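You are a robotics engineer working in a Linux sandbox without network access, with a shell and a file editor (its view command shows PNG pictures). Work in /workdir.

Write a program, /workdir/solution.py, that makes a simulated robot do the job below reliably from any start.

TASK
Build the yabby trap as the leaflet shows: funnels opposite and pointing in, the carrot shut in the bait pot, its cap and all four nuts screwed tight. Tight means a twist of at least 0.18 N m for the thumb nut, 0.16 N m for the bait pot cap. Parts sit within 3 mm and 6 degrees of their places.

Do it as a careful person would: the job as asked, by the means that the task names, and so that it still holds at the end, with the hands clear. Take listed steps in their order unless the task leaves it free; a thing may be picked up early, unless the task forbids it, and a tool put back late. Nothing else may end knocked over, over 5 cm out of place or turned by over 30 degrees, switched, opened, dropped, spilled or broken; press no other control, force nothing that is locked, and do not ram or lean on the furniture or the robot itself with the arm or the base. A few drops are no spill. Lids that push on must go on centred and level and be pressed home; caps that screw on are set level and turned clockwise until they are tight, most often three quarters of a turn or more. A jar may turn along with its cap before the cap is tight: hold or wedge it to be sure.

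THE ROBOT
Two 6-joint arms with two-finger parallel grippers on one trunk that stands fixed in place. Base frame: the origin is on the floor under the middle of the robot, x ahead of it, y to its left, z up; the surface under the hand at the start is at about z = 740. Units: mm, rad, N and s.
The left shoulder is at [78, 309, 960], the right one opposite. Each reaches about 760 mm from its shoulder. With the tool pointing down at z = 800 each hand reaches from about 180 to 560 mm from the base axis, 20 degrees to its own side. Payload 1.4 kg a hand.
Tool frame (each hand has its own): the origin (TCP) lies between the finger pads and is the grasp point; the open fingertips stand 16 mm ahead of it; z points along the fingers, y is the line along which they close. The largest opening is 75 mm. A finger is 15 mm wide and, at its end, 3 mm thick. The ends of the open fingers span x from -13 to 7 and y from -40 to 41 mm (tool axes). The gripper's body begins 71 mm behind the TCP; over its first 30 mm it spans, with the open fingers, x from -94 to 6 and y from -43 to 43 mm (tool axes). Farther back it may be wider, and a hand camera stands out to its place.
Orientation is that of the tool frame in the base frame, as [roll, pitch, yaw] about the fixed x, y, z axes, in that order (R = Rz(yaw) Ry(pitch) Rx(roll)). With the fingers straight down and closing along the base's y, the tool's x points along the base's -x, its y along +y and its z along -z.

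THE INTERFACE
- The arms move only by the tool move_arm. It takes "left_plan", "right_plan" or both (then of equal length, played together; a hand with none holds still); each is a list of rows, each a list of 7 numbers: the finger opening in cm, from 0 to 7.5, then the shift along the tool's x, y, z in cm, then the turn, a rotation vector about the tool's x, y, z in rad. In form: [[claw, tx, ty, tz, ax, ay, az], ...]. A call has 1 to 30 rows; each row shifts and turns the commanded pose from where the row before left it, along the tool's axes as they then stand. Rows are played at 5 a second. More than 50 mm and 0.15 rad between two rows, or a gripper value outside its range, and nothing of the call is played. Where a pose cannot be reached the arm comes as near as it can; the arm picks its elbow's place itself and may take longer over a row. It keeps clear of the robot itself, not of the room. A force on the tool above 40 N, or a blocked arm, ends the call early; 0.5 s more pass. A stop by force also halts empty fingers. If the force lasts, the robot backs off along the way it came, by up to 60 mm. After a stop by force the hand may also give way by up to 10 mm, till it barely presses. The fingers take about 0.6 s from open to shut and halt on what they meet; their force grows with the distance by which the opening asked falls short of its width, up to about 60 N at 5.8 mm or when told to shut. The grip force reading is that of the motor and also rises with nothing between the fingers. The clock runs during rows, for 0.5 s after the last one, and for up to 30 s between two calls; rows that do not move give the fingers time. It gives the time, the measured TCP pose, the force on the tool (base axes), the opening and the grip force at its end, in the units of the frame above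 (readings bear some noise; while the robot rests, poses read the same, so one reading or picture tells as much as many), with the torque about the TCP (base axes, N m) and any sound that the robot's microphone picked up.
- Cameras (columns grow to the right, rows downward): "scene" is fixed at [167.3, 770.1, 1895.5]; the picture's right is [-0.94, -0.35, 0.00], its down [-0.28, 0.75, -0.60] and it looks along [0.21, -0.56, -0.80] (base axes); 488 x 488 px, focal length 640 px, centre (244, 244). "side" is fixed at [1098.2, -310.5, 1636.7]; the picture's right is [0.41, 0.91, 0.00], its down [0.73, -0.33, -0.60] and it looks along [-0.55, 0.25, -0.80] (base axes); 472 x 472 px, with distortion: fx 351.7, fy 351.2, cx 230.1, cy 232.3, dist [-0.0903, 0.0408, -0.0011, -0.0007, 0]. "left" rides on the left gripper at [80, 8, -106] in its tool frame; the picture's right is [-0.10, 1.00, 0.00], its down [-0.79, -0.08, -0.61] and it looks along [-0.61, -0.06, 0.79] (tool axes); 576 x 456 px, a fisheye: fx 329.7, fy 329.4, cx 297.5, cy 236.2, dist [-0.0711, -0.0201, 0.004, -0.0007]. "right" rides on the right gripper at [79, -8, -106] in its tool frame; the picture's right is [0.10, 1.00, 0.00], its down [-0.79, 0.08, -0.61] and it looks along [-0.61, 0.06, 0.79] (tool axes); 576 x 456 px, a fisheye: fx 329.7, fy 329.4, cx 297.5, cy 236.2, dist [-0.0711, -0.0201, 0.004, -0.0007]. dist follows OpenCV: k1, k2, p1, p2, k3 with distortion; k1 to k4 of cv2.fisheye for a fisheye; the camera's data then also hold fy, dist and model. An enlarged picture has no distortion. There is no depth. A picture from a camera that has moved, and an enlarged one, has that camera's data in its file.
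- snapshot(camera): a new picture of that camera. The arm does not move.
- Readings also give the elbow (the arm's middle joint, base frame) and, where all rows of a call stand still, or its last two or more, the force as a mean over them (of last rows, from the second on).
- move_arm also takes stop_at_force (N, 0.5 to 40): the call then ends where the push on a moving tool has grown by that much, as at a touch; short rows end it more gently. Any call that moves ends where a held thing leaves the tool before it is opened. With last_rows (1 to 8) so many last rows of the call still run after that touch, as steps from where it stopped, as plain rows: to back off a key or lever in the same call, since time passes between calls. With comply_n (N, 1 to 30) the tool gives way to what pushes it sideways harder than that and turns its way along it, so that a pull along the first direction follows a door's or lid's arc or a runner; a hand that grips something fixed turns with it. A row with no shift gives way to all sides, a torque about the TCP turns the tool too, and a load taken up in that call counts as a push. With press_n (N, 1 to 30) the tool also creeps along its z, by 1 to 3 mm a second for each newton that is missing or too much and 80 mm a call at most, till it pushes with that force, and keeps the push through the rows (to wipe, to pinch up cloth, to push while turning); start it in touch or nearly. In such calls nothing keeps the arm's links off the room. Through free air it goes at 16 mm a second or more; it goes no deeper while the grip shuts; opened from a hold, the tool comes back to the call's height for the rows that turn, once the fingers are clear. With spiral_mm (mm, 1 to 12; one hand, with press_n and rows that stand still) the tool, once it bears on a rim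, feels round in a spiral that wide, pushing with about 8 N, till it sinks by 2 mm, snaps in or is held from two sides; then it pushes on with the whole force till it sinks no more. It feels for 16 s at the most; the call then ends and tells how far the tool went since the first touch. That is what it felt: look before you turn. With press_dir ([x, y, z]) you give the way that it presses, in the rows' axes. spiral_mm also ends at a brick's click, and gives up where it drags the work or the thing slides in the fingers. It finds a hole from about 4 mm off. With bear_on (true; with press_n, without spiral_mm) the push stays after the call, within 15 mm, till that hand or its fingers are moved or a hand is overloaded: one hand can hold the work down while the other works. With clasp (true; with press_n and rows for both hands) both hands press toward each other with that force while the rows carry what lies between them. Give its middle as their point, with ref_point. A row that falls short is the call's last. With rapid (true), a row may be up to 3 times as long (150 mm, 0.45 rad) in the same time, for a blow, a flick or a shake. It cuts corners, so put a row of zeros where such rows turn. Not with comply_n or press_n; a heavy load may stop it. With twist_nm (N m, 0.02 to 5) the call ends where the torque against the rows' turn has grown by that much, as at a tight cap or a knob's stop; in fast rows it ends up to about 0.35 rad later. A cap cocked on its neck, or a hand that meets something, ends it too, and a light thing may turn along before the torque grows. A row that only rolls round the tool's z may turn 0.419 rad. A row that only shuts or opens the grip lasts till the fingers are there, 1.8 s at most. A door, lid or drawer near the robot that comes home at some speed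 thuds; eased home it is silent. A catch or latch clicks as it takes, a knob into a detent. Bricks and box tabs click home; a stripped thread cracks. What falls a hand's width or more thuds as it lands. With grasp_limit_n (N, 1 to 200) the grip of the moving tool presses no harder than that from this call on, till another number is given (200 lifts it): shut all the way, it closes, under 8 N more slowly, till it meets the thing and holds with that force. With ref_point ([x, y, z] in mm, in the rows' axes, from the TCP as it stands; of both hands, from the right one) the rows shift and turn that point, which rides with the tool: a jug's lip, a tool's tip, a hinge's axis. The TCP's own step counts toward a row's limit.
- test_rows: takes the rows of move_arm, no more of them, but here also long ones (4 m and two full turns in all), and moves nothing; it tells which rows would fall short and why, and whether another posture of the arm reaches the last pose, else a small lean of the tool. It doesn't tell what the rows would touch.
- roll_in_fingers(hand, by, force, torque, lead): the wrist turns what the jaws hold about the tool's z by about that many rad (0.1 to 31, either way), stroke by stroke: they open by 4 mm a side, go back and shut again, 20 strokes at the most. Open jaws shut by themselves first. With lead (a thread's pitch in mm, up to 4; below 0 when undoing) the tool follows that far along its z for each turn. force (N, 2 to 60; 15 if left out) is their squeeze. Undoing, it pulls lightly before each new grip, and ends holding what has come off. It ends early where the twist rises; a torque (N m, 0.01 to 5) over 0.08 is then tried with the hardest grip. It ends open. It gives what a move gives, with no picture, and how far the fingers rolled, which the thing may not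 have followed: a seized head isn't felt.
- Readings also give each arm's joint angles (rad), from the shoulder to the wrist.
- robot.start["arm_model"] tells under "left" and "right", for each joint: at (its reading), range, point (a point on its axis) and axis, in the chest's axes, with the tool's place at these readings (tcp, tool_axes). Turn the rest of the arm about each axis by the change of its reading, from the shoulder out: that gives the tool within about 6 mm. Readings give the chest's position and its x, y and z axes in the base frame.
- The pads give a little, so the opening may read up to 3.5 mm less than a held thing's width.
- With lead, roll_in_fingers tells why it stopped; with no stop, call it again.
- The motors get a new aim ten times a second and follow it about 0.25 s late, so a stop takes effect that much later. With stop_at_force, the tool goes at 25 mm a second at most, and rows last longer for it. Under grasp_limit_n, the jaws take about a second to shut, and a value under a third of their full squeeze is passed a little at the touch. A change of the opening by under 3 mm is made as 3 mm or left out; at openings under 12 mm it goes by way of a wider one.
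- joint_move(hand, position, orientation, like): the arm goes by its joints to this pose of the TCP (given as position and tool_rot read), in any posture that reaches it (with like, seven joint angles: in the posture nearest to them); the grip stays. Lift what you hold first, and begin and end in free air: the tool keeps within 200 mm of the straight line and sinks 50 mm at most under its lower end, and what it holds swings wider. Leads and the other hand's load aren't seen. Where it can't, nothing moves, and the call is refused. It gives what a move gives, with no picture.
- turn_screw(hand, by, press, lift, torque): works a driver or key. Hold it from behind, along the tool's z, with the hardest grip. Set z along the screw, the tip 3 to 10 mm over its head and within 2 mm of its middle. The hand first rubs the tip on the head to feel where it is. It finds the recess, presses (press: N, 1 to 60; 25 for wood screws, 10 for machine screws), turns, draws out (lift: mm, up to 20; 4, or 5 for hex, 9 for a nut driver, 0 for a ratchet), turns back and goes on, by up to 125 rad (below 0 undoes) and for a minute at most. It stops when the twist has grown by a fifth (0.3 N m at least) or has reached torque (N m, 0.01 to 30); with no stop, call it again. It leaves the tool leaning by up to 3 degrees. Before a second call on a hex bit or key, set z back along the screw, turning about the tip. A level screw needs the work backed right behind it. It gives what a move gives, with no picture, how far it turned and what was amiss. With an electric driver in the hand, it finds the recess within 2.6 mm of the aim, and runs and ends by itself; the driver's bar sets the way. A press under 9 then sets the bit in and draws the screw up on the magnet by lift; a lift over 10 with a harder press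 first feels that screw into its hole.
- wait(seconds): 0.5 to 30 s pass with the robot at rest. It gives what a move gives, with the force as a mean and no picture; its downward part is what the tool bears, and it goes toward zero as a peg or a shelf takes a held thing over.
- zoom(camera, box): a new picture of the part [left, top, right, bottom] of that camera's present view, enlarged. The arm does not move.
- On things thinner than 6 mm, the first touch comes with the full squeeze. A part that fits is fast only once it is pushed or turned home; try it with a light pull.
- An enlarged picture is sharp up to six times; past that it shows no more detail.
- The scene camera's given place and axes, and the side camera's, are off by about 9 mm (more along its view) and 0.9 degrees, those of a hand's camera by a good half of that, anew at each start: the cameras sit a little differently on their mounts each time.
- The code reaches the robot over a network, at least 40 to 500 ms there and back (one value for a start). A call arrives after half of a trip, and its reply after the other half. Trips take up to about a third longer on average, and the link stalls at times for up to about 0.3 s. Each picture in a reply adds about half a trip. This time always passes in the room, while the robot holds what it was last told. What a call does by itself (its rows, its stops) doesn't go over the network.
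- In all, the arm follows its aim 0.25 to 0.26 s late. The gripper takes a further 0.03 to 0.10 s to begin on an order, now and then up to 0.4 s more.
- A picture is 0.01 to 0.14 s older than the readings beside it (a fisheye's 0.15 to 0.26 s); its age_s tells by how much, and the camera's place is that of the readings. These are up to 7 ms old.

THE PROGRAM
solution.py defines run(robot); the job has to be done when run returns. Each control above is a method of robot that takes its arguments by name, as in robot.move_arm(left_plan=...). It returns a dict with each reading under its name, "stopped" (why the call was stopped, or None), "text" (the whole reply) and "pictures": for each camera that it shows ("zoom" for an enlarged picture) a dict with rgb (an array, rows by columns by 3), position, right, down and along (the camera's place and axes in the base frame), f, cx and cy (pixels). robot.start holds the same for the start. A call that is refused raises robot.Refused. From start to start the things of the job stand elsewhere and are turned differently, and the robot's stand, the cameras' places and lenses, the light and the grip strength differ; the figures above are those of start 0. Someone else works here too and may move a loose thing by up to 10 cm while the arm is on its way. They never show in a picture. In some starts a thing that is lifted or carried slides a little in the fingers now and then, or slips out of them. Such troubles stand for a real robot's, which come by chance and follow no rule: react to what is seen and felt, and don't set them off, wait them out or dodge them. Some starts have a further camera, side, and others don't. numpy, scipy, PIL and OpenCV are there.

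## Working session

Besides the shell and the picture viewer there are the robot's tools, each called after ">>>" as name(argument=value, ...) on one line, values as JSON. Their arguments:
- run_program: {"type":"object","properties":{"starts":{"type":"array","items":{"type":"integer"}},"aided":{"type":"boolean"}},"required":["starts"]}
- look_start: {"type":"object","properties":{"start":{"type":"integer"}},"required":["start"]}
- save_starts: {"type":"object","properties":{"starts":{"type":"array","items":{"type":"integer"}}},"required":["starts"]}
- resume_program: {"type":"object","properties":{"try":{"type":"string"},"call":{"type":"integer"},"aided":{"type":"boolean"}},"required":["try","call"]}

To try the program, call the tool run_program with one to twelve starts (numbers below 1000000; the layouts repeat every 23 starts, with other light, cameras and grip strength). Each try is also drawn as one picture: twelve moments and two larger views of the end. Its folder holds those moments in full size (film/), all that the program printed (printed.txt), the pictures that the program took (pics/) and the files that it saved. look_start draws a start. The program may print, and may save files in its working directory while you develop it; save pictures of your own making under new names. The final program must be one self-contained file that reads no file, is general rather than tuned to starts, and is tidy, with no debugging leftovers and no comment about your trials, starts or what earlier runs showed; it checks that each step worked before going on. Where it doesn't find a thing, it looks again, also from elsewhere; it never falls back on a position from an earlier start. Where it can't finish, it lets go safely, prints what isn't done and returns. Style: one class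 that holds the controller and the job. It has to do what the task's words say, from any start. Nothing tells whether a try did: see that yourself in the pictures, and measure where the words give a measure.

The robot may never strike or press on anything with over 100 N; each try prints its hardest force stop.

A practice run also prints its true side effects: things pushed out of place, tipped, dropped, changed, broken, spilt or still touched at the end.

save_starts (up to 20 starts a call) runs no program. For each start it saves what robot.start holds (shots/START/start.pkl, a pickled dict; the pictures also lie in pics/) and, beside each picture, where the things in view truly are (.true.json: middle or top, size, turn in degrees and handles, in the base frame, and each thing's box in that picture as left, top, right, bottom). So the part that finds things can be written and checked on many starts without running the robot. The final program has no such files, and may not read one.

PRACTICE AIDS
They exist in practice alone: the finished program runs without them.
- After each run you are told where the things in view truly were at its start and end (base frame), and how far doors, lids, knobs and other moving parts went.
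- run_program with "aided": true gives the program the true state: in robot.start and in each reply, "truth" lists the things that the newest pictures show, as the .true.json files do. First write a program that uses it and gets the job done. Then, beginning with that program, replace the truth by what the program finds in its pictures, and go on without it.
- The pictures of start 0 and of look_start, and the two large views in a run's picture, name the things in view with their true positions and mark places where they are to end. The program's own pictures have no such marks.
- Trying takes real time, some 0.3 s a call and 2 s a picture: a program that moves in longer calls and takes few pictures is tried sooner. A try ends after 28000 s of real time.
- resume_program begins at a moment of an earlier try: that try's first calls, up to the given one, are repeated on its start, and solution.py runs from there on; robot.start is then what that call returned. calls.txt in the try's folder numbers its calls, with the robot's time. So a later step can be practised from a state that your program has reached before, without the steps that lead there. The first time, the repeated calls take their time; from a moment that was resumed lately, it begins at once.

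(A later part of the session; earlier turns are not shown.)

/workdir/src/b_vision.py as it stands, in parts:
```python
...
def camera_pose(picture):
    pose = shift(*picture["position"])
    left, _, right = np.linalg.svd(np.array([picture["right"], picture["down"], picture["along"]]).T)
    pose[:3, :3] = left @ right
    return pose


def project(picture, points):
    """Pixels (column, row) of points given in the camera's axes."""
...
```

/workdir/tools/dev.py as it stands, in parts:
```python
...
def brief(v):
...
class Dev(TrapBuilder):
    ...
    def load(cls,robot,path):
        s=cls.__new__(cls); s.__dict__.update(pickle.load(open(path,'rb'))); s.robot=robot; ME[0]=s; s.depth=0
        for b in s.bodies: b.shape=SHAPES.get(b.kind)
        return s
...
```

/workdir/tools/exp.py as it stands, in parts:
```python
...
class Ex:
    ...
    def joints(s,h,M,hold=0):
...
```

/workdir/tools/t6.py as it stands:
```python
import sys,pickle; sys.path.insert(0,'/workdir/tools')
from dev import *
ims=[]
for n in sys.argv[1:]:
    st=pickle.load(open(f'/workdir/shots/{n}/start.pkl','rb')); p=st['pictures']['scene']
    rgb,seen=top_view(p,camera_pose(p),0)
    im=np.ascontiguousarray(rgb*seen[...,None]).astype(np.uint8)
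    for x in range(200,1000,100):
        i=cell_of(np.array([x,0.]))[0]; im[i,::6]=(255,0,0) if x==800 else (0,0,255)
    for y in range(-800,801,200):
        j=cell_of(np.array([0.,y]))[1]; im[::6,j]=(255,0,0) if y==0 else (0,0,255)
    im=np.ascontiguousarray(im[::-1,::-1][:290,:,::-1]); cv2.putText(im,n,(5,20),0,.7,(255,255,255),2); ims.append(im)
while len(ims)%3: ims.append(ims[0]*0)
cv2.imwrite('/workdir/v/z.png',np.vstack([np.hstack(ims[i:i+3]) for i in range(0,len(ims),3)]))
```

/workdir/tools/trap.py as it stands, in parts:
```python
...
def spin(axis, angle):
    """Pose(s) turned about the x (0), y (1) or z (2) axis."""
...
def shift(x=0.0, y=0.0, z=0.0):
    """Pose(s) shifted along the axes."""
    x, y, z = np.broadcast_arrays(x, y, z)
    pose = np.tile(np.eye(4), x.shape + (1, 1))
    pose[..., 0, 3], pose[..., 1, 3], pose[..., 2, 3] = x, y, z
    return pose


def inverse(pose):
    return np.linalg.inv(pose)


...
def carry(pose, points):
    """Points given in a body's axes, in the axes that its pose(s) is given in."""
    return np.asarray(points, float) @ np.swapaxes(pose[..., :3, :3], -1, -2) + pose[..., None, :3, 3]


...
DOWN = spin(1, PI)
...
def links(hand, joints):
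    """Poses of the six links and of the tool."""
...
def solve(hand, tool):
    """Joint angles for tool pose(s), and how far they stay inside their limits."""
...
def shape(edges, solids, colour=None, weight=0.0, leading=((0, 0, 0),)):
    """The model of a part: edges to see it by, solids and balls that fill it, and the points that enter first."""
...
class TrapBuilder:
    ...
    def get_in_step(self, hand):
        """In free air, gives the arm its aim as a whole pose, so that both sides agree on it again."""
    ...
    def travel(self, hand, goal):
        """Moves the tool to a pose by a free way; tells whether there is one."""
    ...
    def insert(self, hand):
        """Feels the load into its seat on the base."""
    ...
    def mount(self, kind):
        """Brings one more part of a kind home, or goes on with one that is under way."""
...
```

View /workdir/v/z.png

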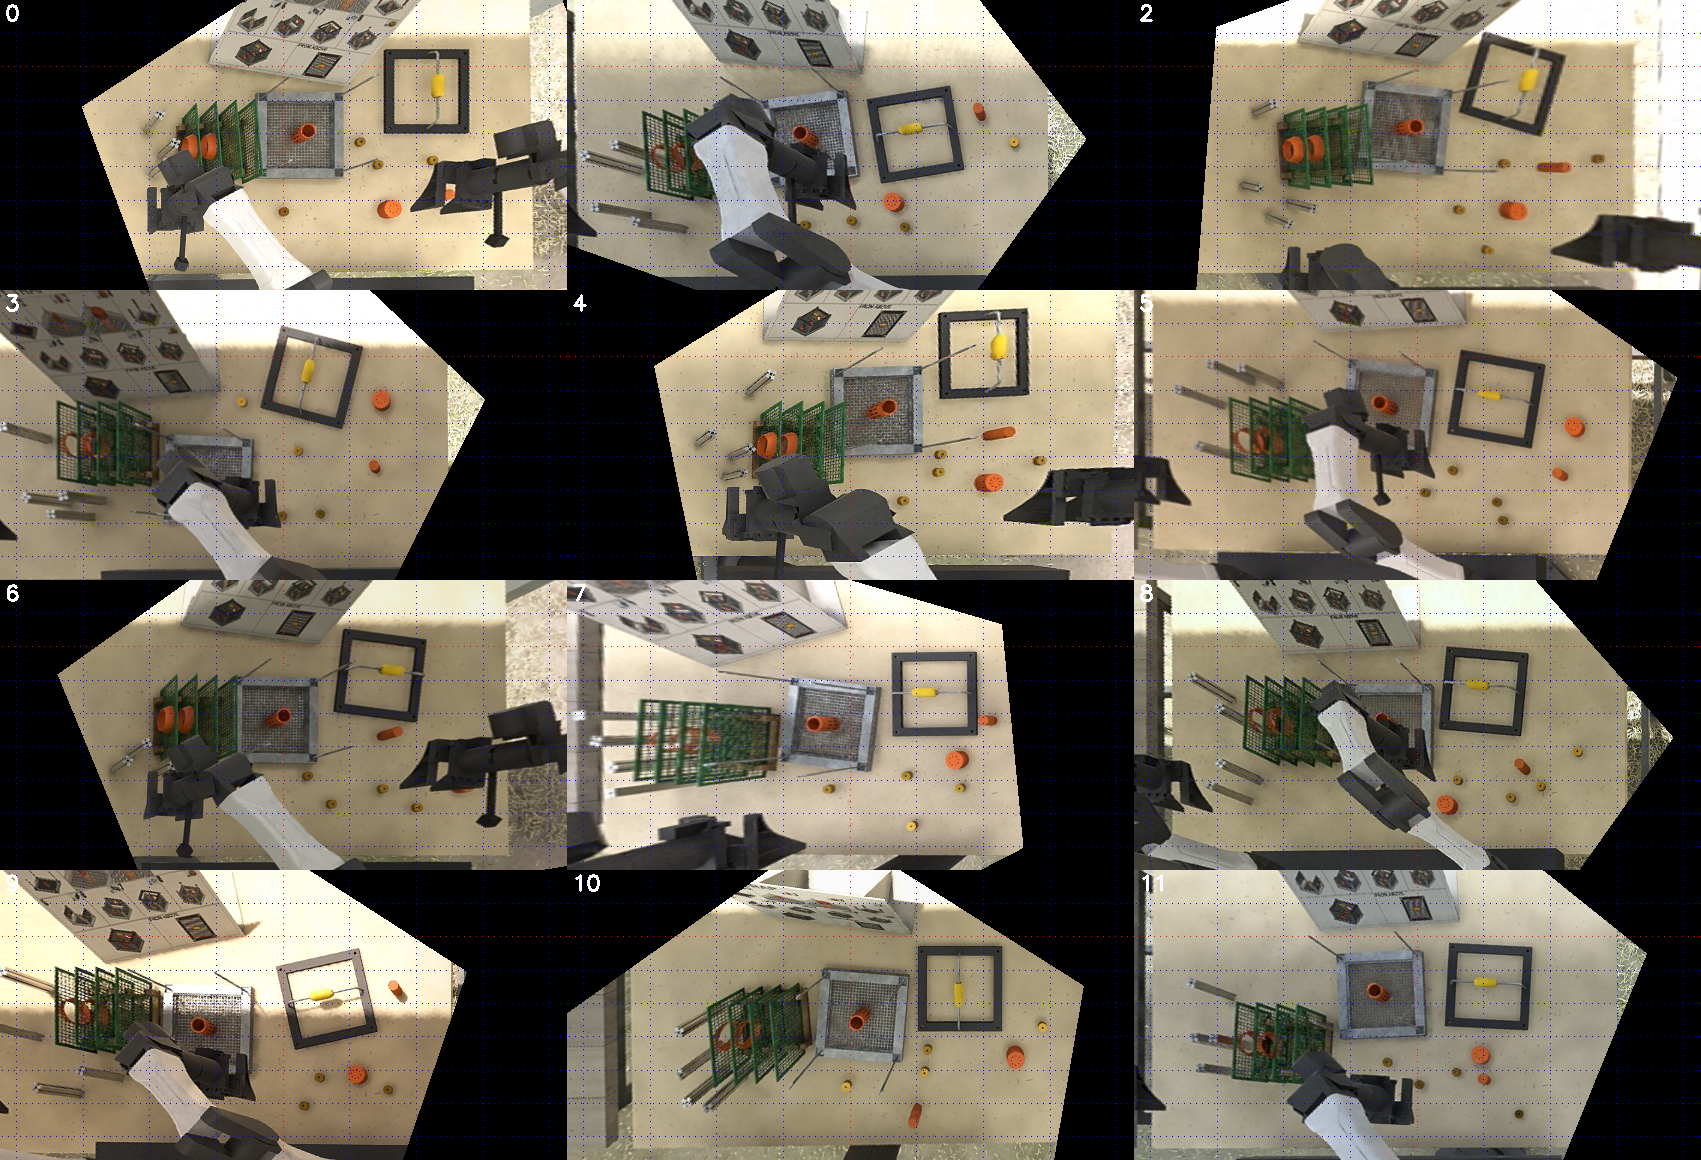

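```bash
cd /workdir; python3 - <<'E'
import cv2,numpy as np
a=[cv2.imread(f'shots/0/pics/000_{c}.png') for c in ('scene','side')]
a=[cv2.resize(i,None,fx=2,fy=2,interpolation=cv2.INTER_CUBIC) for i in a]
h=max(i.shape[0] for i in a)
cv2.imwrite('v/z.png',np.hstack([np.pad(i,((0,h-i.shape[0]),(0,0),(0,0))) for i in a]))
E
ls runs/031_start230/pics | head -30; head -60 runs/031_start230/log.txt | cut -c1-150
```

```text
000_left.json
000_left.png
000_right.json
000_right.png
000_scene.json
000_scene.png
000_side.json
000_side.png
003_left.json
003_left.png
004_zoom.json
004_zoom.png
007_left.json
007_left.png
010_right.json
010_right.png
011_zoom.json
011_zoom.png
012_zoom.json
012_zoom.png
014_zoom.json
014_zoom.png
015_zoom.json
015_zoom.png
016_zoom.json
016_zoom.png
017_zoom.json
017_zoom.png
018_zoom.json
018_zoom.png
   0    0  fit 1 left fingers match 0.83 n 106 surprise 2.7 stout -0.3 move [ -0.2  -0.4  -0.    1.6   1.7 -11.8]
   0    0  > look_out left 0.00 0.40
   2    4   > look left
   3    4    > confirm left base@0,0 598.37 -22.01 0.00
   4    4     fit 2 left base match 0.28 n 345 surprise 2.0 stout -0.8 move [ 0.2 -0.3 12.3 -1.8  4.2  3.8] LOW
   4    4     fit 3 left base match 0.47 n 345 surprise 3.3 stout 0.2 move [ 0.7  0.9 21.2 17.1  3.9 -6.3]
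   4    4     fit 4 left base match 0.87 n 352 surprise 2.7 stout -0.2 move [ 1.7 -1.2  8.7  8.8 -0.2 -3.5]
   4    4     fit 5 left base match 0.87 n 351 surprise 2.3 stout -0.2 move [ 1.6 -1.4 -6.3  8.4 -2.4 -3.4]
   4    4     fit 6 left base match 0.55 n 336 surprise 4.1 stout 0.0 move [  1.7  -1.  -21.5  20.5 -28.4 -17.5]
   4    4     fit 7 left base match 0.28 n 323 surprise 2.1 stout 0.3 move [  2.6   1.6  -7.7  13.8 -48.8 -30. ] LOW
   4    4    < confirm True 
   4    4  > look_out left 0.70 0.40
   5    8   > look left
   6    8    fit 8 left base match 0.60 n 41 surprise 2.3 stout 0.1 move [ 1.2 -0.1  0.1  3.1 13.  -6.6]
   6    8  fit 9 right fingers match 0.83 n 105 surprise 1.9 stout -0.3 move [-0.3  0.   0.   5.1  2.  -7.2]
   6    8  > look_out right 0.00 0.40
   8   12   > look right
   9   12    fit 10 right base match 0.85 n 229 surprise 4.4 stout -0.1 move [ -4.6   0.2   1.1 -13.2 -26.3 -16.6]
   9   12    > confirm right rack@0,0 547.24 215.08 -0.12
  10   12     fit 11 right rack match 0.20 n 368 surprise 2.2 stout -0.9 move [ -0.   -0.2   7.5 -15.3 -12.9  -0.8] LOW
  10   12     fit 12 right rack match 0.58 n 304 surprise 4.9 stout 1.6 move [ -0.3  -0.1  23.5 -13.8   6.1  -0.9]
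  10   12     fit 13 right rack match 0.59 n 299 surprise 3.3 stout 1.4 move [ -0.3   0.1  12.5 -13.    8.1  -0.6]
  10   12     fit 14 right rack match 0.58 n 303 surprise 2.8 stout 1.4 move [ -0.3   0.2   1.2 -11.9  10.5  -0.5]
  10   12     fit 15 right rack match 0.58 n 302 surprise 3.2 stout 1.6 move [ -0.3   0.2 -10.5  -8.2  12.8  -0.8]
  10   12    < confirm True 
  10   12    > confirm right rim@0,0 723.65 -412.61 2.98
  11   12     fit 16 right rim match 0.97 n 274 surprise 4.4 stout -0.3 move [-0.2  0.2 21.6 -2.1  3.3 -0.4]
  11   12     fit 17 right rim match 0.97 n 269 surprise 2.8 stout -0.4 move [-0.1  0.2 10.1 -1.3  3.5 -0.3]
  11   12     fit 18 right rim match 0.96 n 271 surprise 2.2 stout -0.3 move [-0.1  0.2 -1.4 -0.6  3.7 -0.3]
  11   12    < confirm True 
  11   12    > confirm right cap@0,0 364.50 -305.50 0.00
  12   12     fit 19 right cap match 0.86 n 98 surprise 1.0 stout -0.1 move [ 0.  -0.   0.   2.6  3.  -0. ]
  12   12    < confirm True 
  12   12    > confirm right carrot@0,0 405.18 -446.26 0.00
  13   12     fit 20 right carrot match 0.93 n 49 surprise 1.1 stout -0.2 move [ 0.  -0.   0.   0.1  4.1 -0.2]
  13   12    < confirm True 
  13   12    > confirm right nut@0,0 354.00 6.50 0.00
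  14   12     fit 21 right nut match 0.95 n 15 surprise 1.2 stout -0.9 move [-0.  -0.   0.   3.1  2.1 -0. ]
  14   12    < confirm True 
  14   12    > confirm right nut@0,0 496.50 -274.00 0.00
  15   12     fit 22 right nut match 0.85 n 45 surprise 1.3 stout -0.7 move [-0.   0.   0.   3.2  3.4 -0. ]
  15   12    < confirm True 
  15   12    > confirm right nut@0,0 511.50 -436.00 0.00
  16   12     fit 23 right nut match 0.88 n 40 surprise 1.2 stout -0.8 move [ 0.   0.  -0.   2.8  2.2 -0. ]
  16   12    < confirm True 
  16   12    > confirm right nut@0,0 564.00 -220.00 0.00
  17   12     fit 24 right nut match 0.86 n 41 surprise 1.1 stout -0.5 move [-0.   0.  -0.   3.3  3.5  0. ]
  17   12    < confirm True 
  17   12    > confirm right post@0,0 630.00 -295.00 0.00
  18   12     fit 25 right post match 0.15 n 235 surprise 2.9 stout -0.1 move [ -0.    0.   -5.8  -0.3 -11.3  -0. ] LOW
  18   12     fit 26 right post match 0.17 n 232 surprise 4.0 stout 0.6 move [  0.    0.  -29.8   7.4 -16.8  -0. ] LOW
  18   12     fit 27 right post match 0.11 n 240 surprise 2.0 stout 0.2 move [ -0.    0.  -18.3  -2.4  -7.4  -0. ] LOW
  18   12    < confirm False 
  18   12    > confirm right post@0,0 588.00 -295.00 0.00
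  19   12     fit 28 right post match 0.13 n 265 surprise 2.6 stout -0.4 move [  0.    0.    2.6  -0.2 -10.3   0. ] LOW
  19   12     fit 29 right post match 0.10 n 271 surprise 1.9 stout 0.3 move [ 0.  -0.   8.9 -0.8 -7.3  0. ] LOW
  19   12     fit 30 right post match 0.19 n 253 surprise 4.3 stout -0.1 move [  0.    0.   30.8   1.5 -21.7   0. ] LOW
  19   12    < confirm False 
  19   12    > confirm right post@0,0 582.00 -319.00 0.00
  20   12     fit 31 right post match 0.14 n 222 surprise 3.3 stout 0.6 move [-0.   0.   0.4 -3.1 13.   0. ] LOW
```

View /workdir/v/z.png

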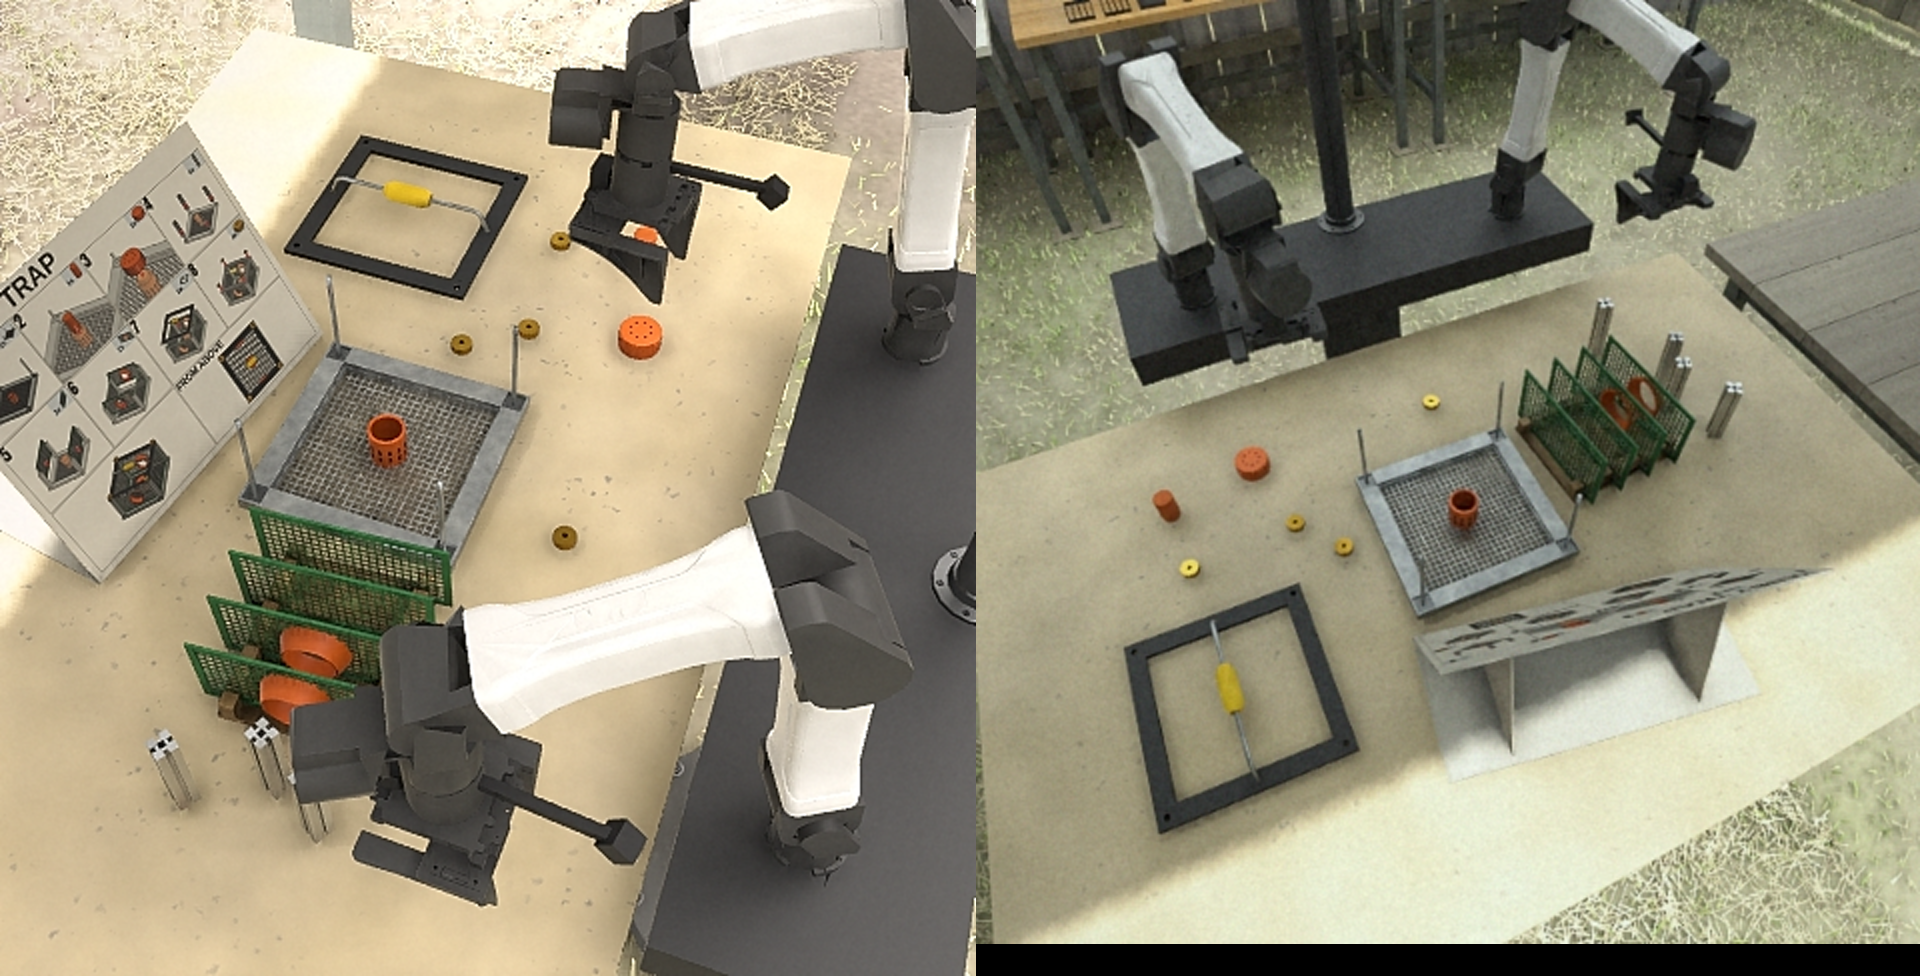

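```bash
cd /workdir; python3 - <<'E'
import sys,pickle; sys.path.insert(0,'/workdir/tools')
from dev import *
from scipy.optimize import least_squares
st=pickle.load(open('shots/0/start.pkl','rb')); P=st['pictures']
def px(c,p): return project(P[c],carry(inverse(camera_pose(P[c])),[p]))[0]
def on(c,u,z=740):
    r=least_squares(lambda v:px(c,[*v,z])-(np.array(u)/2-.25),[700,0]); return r.x
def tri(u,v):
    r=least_squares(lambda p:np.r_[px('scene',p)-(np.array(u)/2-.25),px('side',p)-(np.array(v)/2-.25)],[700,0,900]); return r.x,r.fun
print('scene bottom',on('scene',(322,332)),on('scene',(100,583)))
print('side bottom',on('side',(440,638)),'foot',on('side',(474,778)),on('side',(784,692)))
print('top',tri((189,121),(464,674)))
print('base corner side',on('side',(445,615)),on('side',(603,548)))
E
python3 tools/t6.py 12 13 14 15 16 17 18 19 20 21 22
```

```text
scene bottom [ 742.9 -190. ] [810.2 226.3]
side bottom [ 744.  -178.5] foot [ 926.8 -213.5] [1003.   198.9]
top (array([ 887.5, -211.9, 1000.3]), array([-1. ,  0.4, -0.8, -0.4]))
base corner side [ 716.  -158.7] [715.3  94.9]
```

View /workdir/v/z.png

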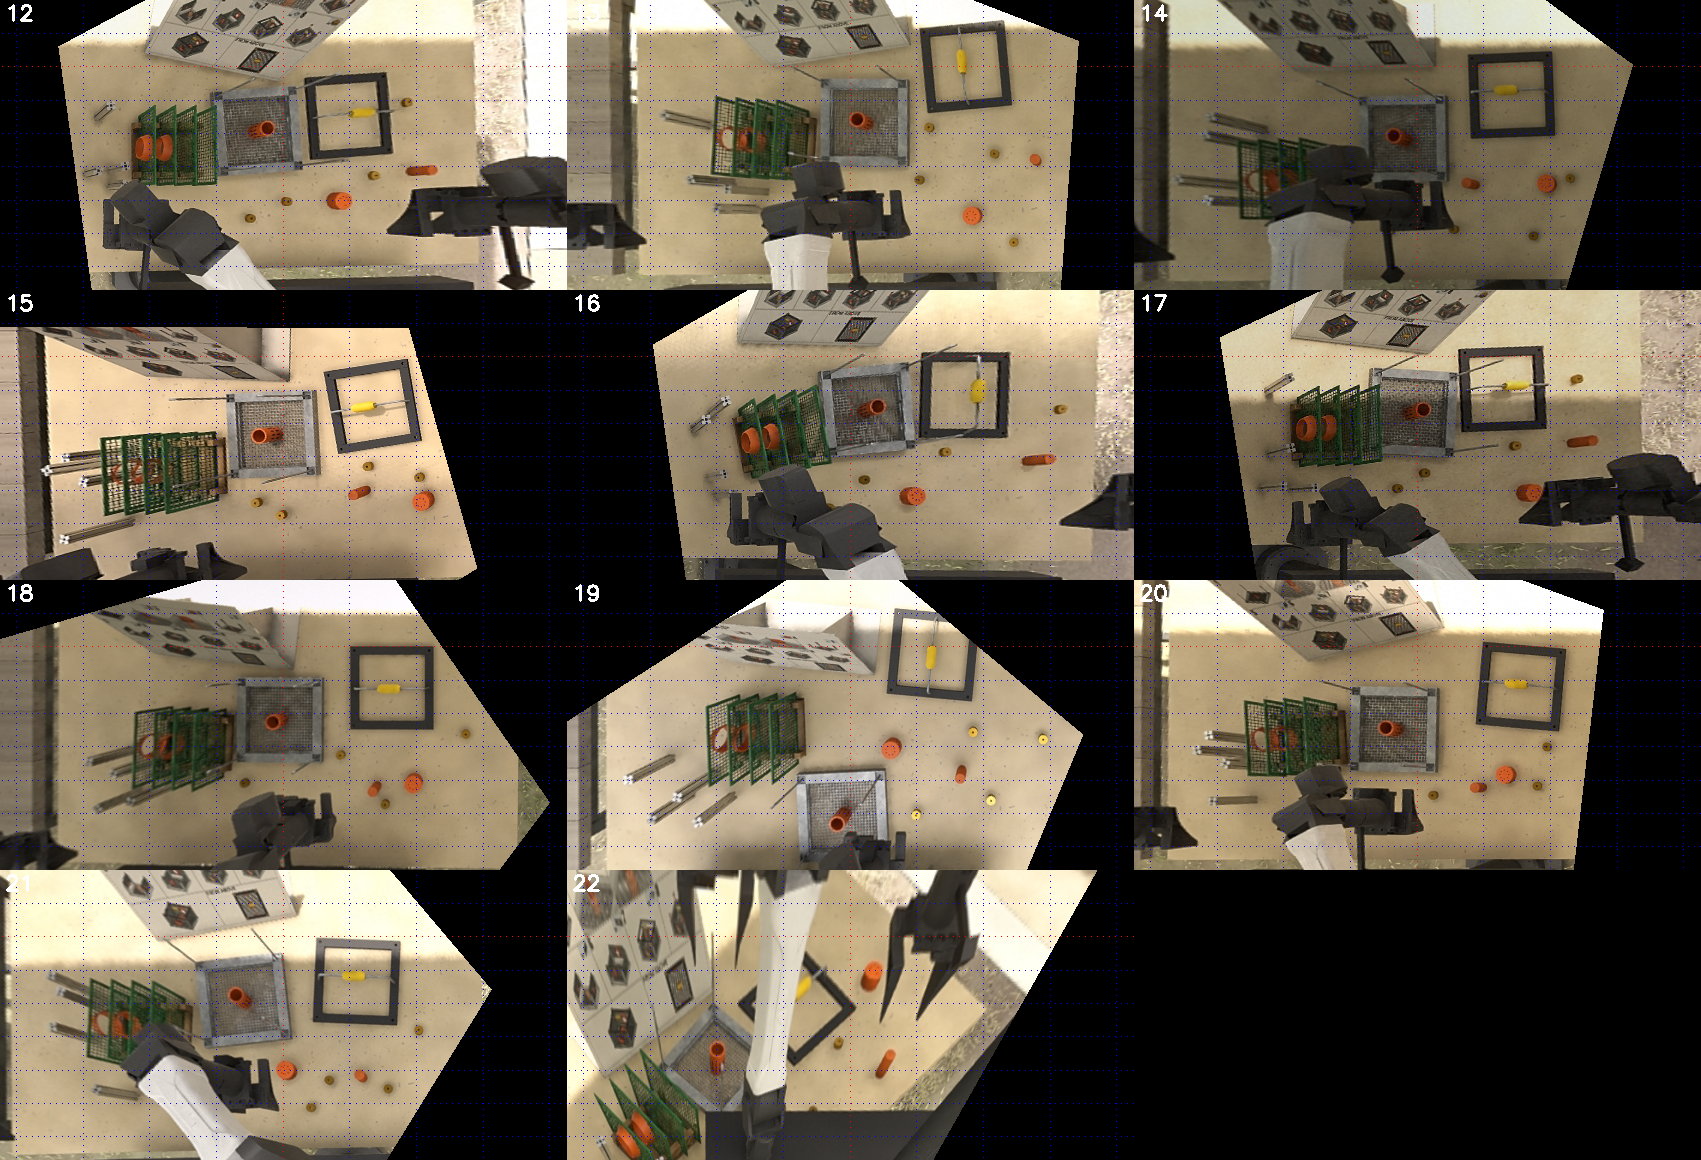

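```bash
cd /workdir; grep -n "SETBACK\|STOPPED\|TEXT\|> mount" runs/031_start231/log.txt | cut -c1-220 | head -30;  n=$(grep -n SETBACK runs/031_start231/log.txt | head -1 | cut -d: -f1); sed -n $((n-22)),$((n+25))p runs/031_start231/log.txt | cut -c1-200
```

```text
366: 129  184  > mount carrot
429: 152  225  > mount cap
493: 187  308    STOPPED move_arm stopped in row 22 (right hand): the torque grew by the amount asked; the commanded pose is now the measured one
494: 187  308    TEXT stopped in row 22 (right hand): the torque grew by the amount asked; the commanded pose is now the measured one
509: 194  315  > mount post
588: 227  377  > mount post
661: 260  434  > mount post
752: 308  522  > mount post
815: 344  572  > mount mesh wall
915: 380  620  > mount mesh wall
1013: 424  676  > mount funnel wall
1040: 437  706    < view SETBACK the right arm was stopped on its way
1041: 437  706   < insert SETBACK the right arm was stopped on its way
1042: 437  706  < mount SETBACK the right arm was stopped on its way
1046: 439  708  > mount funnel wall
1050: 441  712    < view SETBACK the right arm was stopped on its way
1051: 441  712   < insert SETBACK the right arm was stopped on its way
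1052: 441  712  < mount SETBACK the right arm was stopped on its way
1056: 443  714  > mount funnel wall
1060: 445  720    < view SETBACK the right arm was stopped on its way
1061: 445  720   < insert SETBACK the right arm was stopped on its way
1062: 445  720  < mount SETBACK the right arm was stopped on its way
1066: 447  722  > mount funnel wall
1070: 449  724    < view SETBACK the right arm was stopped on its way
1071: 449  724   < insert SETBACK the right arm was stopped on its way
1072: 449  724  < mount SETBACK the right arm was stopped on its way
1076: 451  727  > mount funnel wall
1080: 453  729    < view SETBACK the right arm was stopped on its way
1081: 453  729   < insert SETBACK the right arm was stopped on its way
1082: 453  729  < mount SETBACK the right arm was stopped on its way
 426  676     fit 513 scene rim match 0.99 n 109 surprise 0.3 stout 0.2 move [-0. -0.  0. -0. -0.  0.]
 426  676     fit 514 side rim match 0.97 n 50 surprise 1.5 stout 0.4 move [ 0.   0.  -0.  -0.1  0.4  1.1]
 426  676     fit 515 scene nut match 0.95 n 13 surprise 1.0 stout -0.7 move [ 0.  -0.  -0.  -0.2 -0.3  0. ]
 426  676     fit 516 side nut match 0.97 n 13 surprise 1.5 stout -1.4 move [-0.   0.  -0.  -0.2  0.1  0.4]
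 426  676     fit 517 scene nut match 0.89 n 13 surprise 1.1 stout -1.0 move [ 0.  -0.   0.   0.2 -0.1 -0. ]
 426  676     fit 518 side nut match 0.97 n 13 surprise 1.5 stout -1.3 move [-0.   0.   0.   0.4 -0.3  0.2]
 426  676     fit 519 scene nut match 0.99 n 14 surprise 1.2 stout -0.7 move [-0.   0.  -0.  -0.8  0.5  0. ]
 426  676     fit 520 side nut match 0.96 n 13 surprise 1.8 stout -1.6 move [-0.   0.  -0.  -0.7  0.1  0.6]
 426  676     fit 521 scene nut match 0.94 n 13 surprise 1.1 stout -1.1 move [ 0.  -0.   0.  -0.1 -0.1 -0. ]
 426  676     fit 522 side nut match 0.98 n 13 surprise 1.4 stout -1.2 move [-0.   0.   0.  -0.  -0.4  0.1]
 426  676     > search
 426  676    > take funnel wall@493,398 choice(left tilt 30 at [ -3.6   0.  104.3] goal P(310 -82 756 y4 t0) cost 0.95)
 426  676     > go left P(460 391 904 y-179 t30) P(475 393 878 y-179 t30) P(490 394 852 y-179 t30) P(490 394 897 y-179 t30)
 428  683     fit 523 left funnel wall match 0.52 n 108 surprise 4.1 stout -0.7 move [-3.1  0.   0.1  2.2  1.5 -0.1]
 431  686     fit 524 left funnel wall match 0.68 n 65 surprise 2.3 stout -2.2 move [-0.1 -0.   0.   0.5  0.1  0.2]
 432  687     grip 0 l tcp [494.2 400.7 853. ] lag [  7 -21   9   6  10   5] F [2.5, 1.2, -0.5] T [0.09, 0.02, 0.04] gap 2.7 58.6
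 433  689   < fetch funnel wall@495,398 
 433  689   > insert left
 433  689    > go left P(309 -83 992 y-176 t30) P(309 -83 967 y-176 t30) P(309 -83 861 y-176 t30)
 433  689     > rest right
 434  696     < rest True 
 436  703    > view right [funnel wall@308,-83 base@302,29] [310.4 -82.5 862. ] [200 450] [P(309 -83 967 y-176 t30) P(309 -83 861 y-176 t30)]
 437  706    < view SETBACK the right arm was stopped on its way
 437  706   < insert SETBACK the right arm was stopped on its way
 437  706  < mount SETBACK the right arm was stopped on its way
 437  706  > recover
 438  707   grip 0 l tcp [306.1 -82.2 994. ] lag [  8  25 -41  29   1   8] F [-0.1, 4.1, -1.2] T [-0.01, -0.02, -0.01] gap 2.6 57.8
 439  708   > search
 439  708  > mount funnel wall
 439  708   > insert left
 439  708    > go left P(309 -83 992 y-176 t30) P(309 -83 967 y-176 t30) P(309 -83 861 y-176 t30)
 440  709    > view right [funnel wall@309,-79 base@302,29] [310.4 -82.5 862. ] [200 450] [P(309 -83 967 y-176 t30) P(309 -83 861 y-176 t30)]
 441  712    < view SETBACK the right arm was stopped on its way
 441  712   < insert SETBACK the right arm was stopped on its way
 441  712  < mount SETBACK the right arm was stopped on its way
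 441  712  > recover
 442  712   grip 0 l tcp [308.2 -78.9 991.9] lag [  4  32 -57  36  13   8] F [-3.3, 4.7, -3.5] T [-0.04, -0.01, 0.04] gap 2.6 57.4
 443  714   > search
 443  714  > mount funnel wall
 443  714   > insert left
 443  714    > go left P(309 -83 992 y-176 t30) P(309 -83 967 y-176 t30) P(309 -83 861 y-176 t30)
 444  715    > view right [funnel wall@309,-79 base@302,29] [310.4 -82.5 862. ] [200 450] [P(309 -83 967 y-176 t30) P(309 -83 861 y-176 t30)]
 445  720    < view SETBACK the right arm was stopped on its way
 445  720   < insert SETBACK the right arm was stopped on its way
 445  720  < mount SETBACK the right arm was stopped on its way
 445  720  > recover
 446  721   grip 0 l tcp [308.2 -80.1 991.7] lag [ 13  26 -43  28   7  14] F [-2.0, 5.6, -2.1] T [-0.04, -0.02, -0.01] gap 2.6 57.7
 447  722   > search
```

View /workdir/runs/031_start231/film.png

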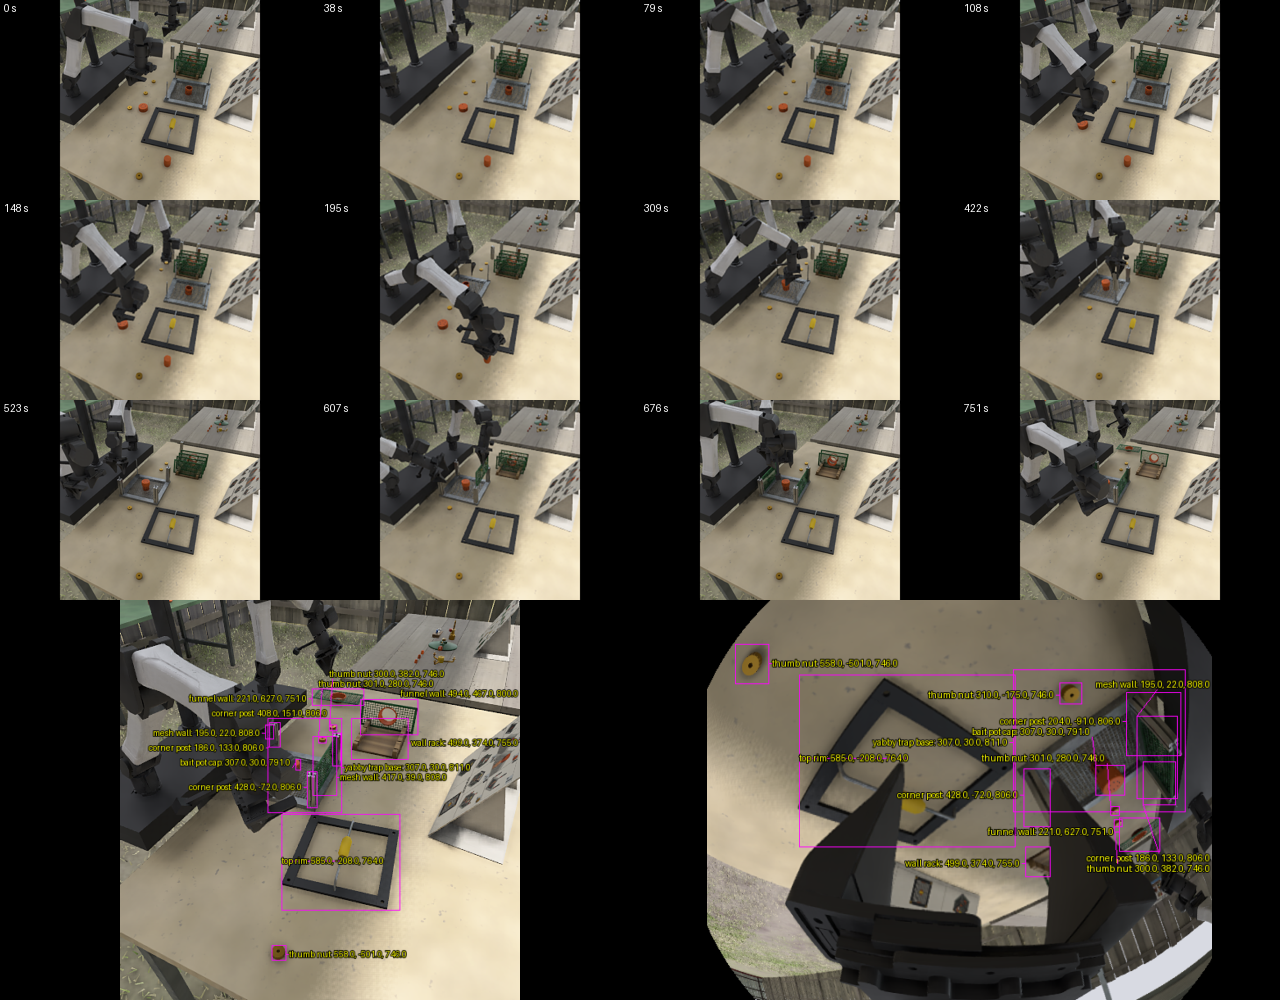

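```bash
cd /workdir; cat > solution.py <<'E'
import sys; sys.path.insert(0,'/workdir/tools')
from dev import *
def run(robot):
    s=Dev.load(robot,'/workdir/runs/031_start231/s424.pkl')
    mv=robot.move_arm
    def move_arm(**k):
        if s.ncall>=436:
            t=robot.test_rows(**{n:v for n,v in k.items() if 'plan' in n}); print('TEST',t['text'] if isinstance(t,dict) else t)
        r=mv(**k)
        if s.ncall>=436: print(r['text'])
        return r
    class R:
        def __getattr__(self,n): return move_arm if n=='move_arm' else getattr(robot,n)
    s.robot=R()
    try: s.mount('funnel wall')
    except Setback as e: print(e)
    for h,a in s.arms.items(): print(h,a.aim*100,a.joints*100,brief(links(h,a.aim)[6]),brief(links(h,a.joints)[6]))
E
```

```text
(no output)
```

>>> resume_program(try="runs/031_start231", call=424)

```text
start 231: the program ran to its end; ended at 708 s after 21 calls; force stops 0; side effects: yt wall2 is still touched; picture: runs/032_start231/film.png
truly, at the start (base frame, mm): yabby trap base middle [571.0, 102.0, 811.0], turned -82.0 degrees; corner post middle [348.0, 592.0, 796.0], turned -88.0 degrees; mesh wall middle [502.0, 292.0, 800.0], turned 3.0 degrees; corner post middle [309.0, 486.0, 796.0], turned -111.0 degrees; mesh wall middle [500.0, 346.0, 800.0], turned 3.0 degrees; corner post middle [482.0, 614.0, 796.0], turned -59.0 degrees; funnel wall middle [497.0, 409.0, 800.0], turned 3.0 degrees; corner post middle [510.0, 537.0, 796.0], turned -80.0 degrees; funnel wall middle [494.0, 463.0, 800.0], turned 3.0 degrees; carrot chunk middle [639.0, -403.0, 764.0], turned -81.0 degrees; top rim middle [585.0, -208.0, 764.0], turned -81.0 degrees; thumb nut middle [310.0, -175.0, 746.0], turned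 -104.0 degrees; thumb nut middle [558.0, -501.0, 746.0], turned 53.0 degrees; thumb nut middle [329.0, -18.0, 746.0], turned 48.0 degrees; thumb nut middle [318.0, 119.0, 746.0], turned 136.0 degrees; bait pot cap middle [382.0, -145.0, 752.0], turned -89.0 degrees
truly, at the end (base frame, mm): yabby trap base middle [307.0, 30.0, 811.0], turned -85.0 degrees; corner post middle [186.0, 133.0, 806.0], turned -86.0 degrees; mesh wall middle [417.0, 39.0, 808.0], turned -85.0 degrees; corner post middle [428.0, -72.0, 806.0], turned 99.0 degrees; mesh wall middle [195.0, 22.0, 808.0], turned -85.0 degrees; corner post middle [204.0, -91.0, 806.0], turned -175.0 degrees; funnel wall middle [314.0, -71.0, 942.0], turned 5.0 degrees; corner post middle [408.0, 151.0, 806.0], turned -86.0 degrees; funnel wall middle [494.0, 468.0, 800.0], turned 3.0 degrees; top rim middle [585.0, -208.0, 764.0], turned -81.0 degrees; thumb nut middle [310.0, -175.0, 746.0], turned -104.0 degrees; thumb nut middle [558.0, -501.0, 746.0], turned 53.0 degrees; thumb nut middle [301.0, 280.0, 746.0], turned 25.0 degrees; thumb nut middle [300.0, 382.0, 746.0], turned 114.0 degrees; bait pot cap middle [307.0, 30.0, 791.0], turned 173.0 degrees
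9, 1219.1]
left joints allow a turn about the tool's z of: [3.316, -0.873]
chest position: [-0.0, -0.1, 960.1]
chest axes: [[1.0, 0.0, 0.0], [0.0, 1.0, 0.0], [0.0, 0.0, 1.0]]
TEST every row is in reach
time: 706.0
left_position: [314.7, -76.1, 995.6]
left_tool_rot: [-3.089, 0.484, -2.997]
left_force: [-1.2, 2.8, -2.4]
left_mean force: [-0.84, 3.88, -1.67]
left_ft_torque: [0.02, -0.07, -0.03]
left_finger_gap: 2.6
left_grip_force: 57.7
left_joint angles: [1.047, 0.592, 0.0, 0.997, 1.309, 1.997, 1.126]
left_elbow: [143.9, 155.0, 1179.2]
right_position: [262.6, -397.0, 1011.9]
right_tool_rot: [-3.11, 0.194, -3.138]
right_force: [2.6, -1.0, 2.4]
right_mean force: [2.56, -0.87, 1.61]
right_ft_torque: [0.05, -0.02, 0.07]
right_finger_gap: 75.0
right_grip_force: 0.1
right_joint angles: [-0.403, -0.194, 0.0, 1.857, 1.288, 1.524, -0.4]
right_elbow: [32.0, -287.9, 1219.1]
left joints allow a turn about the tool's z of: [3.316, -0.873]
chest position: [-0.0, -0.1, 960.1]
chest axes: [[1.0, 0.0, 0.0], [0.0, 1.0, 0.0], [0.0, 0.0, 1.0]]
TEST right hand would fall short: row 7, 8, 9, 10, 11 (row 7: the arm would meet the robot's body; short by 20.0 mm and 0.087 rad; no clear posture reaches the last pose from here; it does with the tool turned by [0.157, 0.279, 0.419] rad about the base axes)
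time: 708.3
left_position: [314.8, -76.1, 995.3]
left_tool_rot: [-3.091, 0.483, -2.997]
left_force: [-4.1, 7.5, -3.0]
left_ft_torque: [0.0, -0.07, -0.02]
left_finger_gap: 2.6
left_grip_force: 57.7
left_joint angles: [1.047, 0.592, 0.0, 0.997, 1.309, 1.995, 1.126]
left_elbow: [143.9, 155.0, 1179.2]
right_position: [243.7, -293.6, 966.3]
right_tool_rot: [2.789, 0.567, 3.089]
right_force: [-0.2, -0.5, 0.9]
right_ft_torque: [-0.06, 0.07, -0.03]
right_finger_gap: 75.0
right_grip_force: 0.0
right_joint angles: [-0.346, -0.656, 0.0, 2.391, 0.956, 1.075, -0.281]
right_elbow: [-72.9, -252.0, 1168.9]
right hand out of reach, approached as far as the arm can: row 7 (row 7: the arm would meet the robot's body; short by 21.0 mm and 0.087 rad)
right joints allow a turn about the tool's z of: [0.0, -1.92]
chest position: [-0.0, -0.1, 960.1]
chest axes: [[1.0, 0.0, 0.0], [0.0, 1.0, 0.0], [0.0, 0.0, 1.0]]
the right arm was stopped on its way
left [105.9  61.8  96.1 133.1 199.7 113.5] [104.7  59.2  99.6 131.  199.6 112.6] P(312 -81 993 y-172 t28) P(315 -76 995 y-172 t28)
right [-30.  -95.6 275.   72.2  78.6 -18. ] [-34.7 -65.7 239.2  95.7 107.4 -28.2] P(224 -233 931 y173 t55) P(244 -294 966 y177 t38)
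```

```bash
cd /workdir; cat > solution.py <<'E'
import sys; sys.path.insert(0,'/workdir/tools')
from dev import *
def run(robot):
    s=Dev(robot); rng=np.random.default_rng(0); out=[]
    for phase in range(3):
        if phase==1: s.travel('left',shift(310,60,950)@spin(1,-.4)@DOWN)
        if phase==2: s.travel('left',shift(330,-80,900)@spin(2,.1)@spin(1,-.5)@DOWN)
        h='right'; s.get_in_step(h); a=s.arms[h]
        if phase==0: s.travel(h,shift(255,-390,1010)@spin(1,-.15)@DOWN)
        n=0
        while n<(260 if phase==0 else 110):
            g=shift(rng.uniform(100,400),rng.uniform(-500,100),rng.uniform(800,1150))@spin(2,rng.uniform(-2.5,2.5))@spin(0,rng.uniform(-.6,.6))@spin(1,rng.uniform(-1.2,.3))@DOWN
            q,m=solve(h,g)
            if m<.08: continue
            path=np.linspace(a.aim,q,31); P=links(h,path)[6]
            if solve(h,P)[1].min()<.05: continue
            rows=[[7.5,*map(float,t[3:]/10),*map(float,t[:3])] for t in map(twist,inverse(P[:-1])@P[1:])]
            t=robot.test_rows(right_plan=rows)['text']; n+=1
            out.append((phase,path,s.arms['left'].joints.copy(),t))
    pickle.dump(out,open('tests.pkl','wb'))
E
```

```text
(no output)
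```

>>> run_program(starts=[1], aided=true)

```text
start 1: the program ran to its end; ended at 65 s after 485 calls; force stops 0; side effects: none; picture: runs/033_start1/film.png
truly, at the start (base frame, mm): yabby trap base middle [571.0, 102.0, 811.0], turned -82.0 degrees; corner post middle [348.0, 592.0, 796.0], turned -88.0 degrees; mesh wall middle [502.0, 292.0, 800.0], turned 3.0 degrees; corner post middle [309.0, 486.0, 796.0], turned -111.0 degrees; mesh wall middle [500.0, 346.0, 800.0], turned 3.0 degrees; corner post middle [482.0, 614.0, 796.0], turned -59.0 degrees; funnel wall middle [496.0, 409.0, 800.0], turned 3.0 degrees; corner post middle [510.0, 537.0, 796.0], turned -80.0 degrees; funnel wall middle [494.0, 463.0, 800.0], turned 3.0 degrees; carrot chunk middle [639.0, -403.0, 764.0], turned -81.0 degrees; top rim middle [585.0, -207.0, 764.0], turned -81.0 degrees; thumb nut middle [310.0, -175.0, 746.0], turned -104.0 degrees; thumb nut middle [558.0, -501.0, 746.0], turned 53.0 degrees; thumb nut middle [329.0, -18.0, 746.0], turned 48.0 degrees; thumb nut middle [318.0, 119.0, 746.0], turned 136.0 degrees; bait pot cap middle [382.0, -145.0, 752.0], turned -89.0 degrees
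truly, at the end (base frame, mm): yabby trap base middle [571.0, 102.0, 811.0], turned -82.0 degrees; corner post middle [348.0, 592.0, 796.0], turned -88.0 degrees; mesh wall middle [502.0, 292.0, 800.0], turned 3.0 degrees; corner post middle [309.0, 486.0, 796.0], turned -111.0 degrees; mesh wall middle [500.0, 346.0, 800.0], turned 3.0 degrees; corner post middle [482.0, 614.0, 796.0], turned -59.0 degrees; funnel wall middle [496.0, 409.0, 800.0], turned 3.0 degrees; corner post middle [510.0, 537.0, 796.0], turned -80.0 degrees; funnel wall middle [494.0, 463.0, 800.0], turned 3.0 degrees; carrot chunk middle [639.0, -403.0, 764.0], turned -81.0 degrees; top rim middle [585.0, -207.0, 764.0], turned -81.0 degrees; thumb nut middle [310.0, -175.0, 746.0], turned -104.0 degrees; thumb nut middle [558.0, -501.0, 746.0], turned 53.0 degrees; thumb nut middle [329.0, -18.0, 746.0], turned 48.0 degrees; thumb nut middle [318.0, 119.0, 746.0], turned 136.0 degrees; bait pot cap middle [382.0, -145.0, 752.0], turned -89.0 degrees
```

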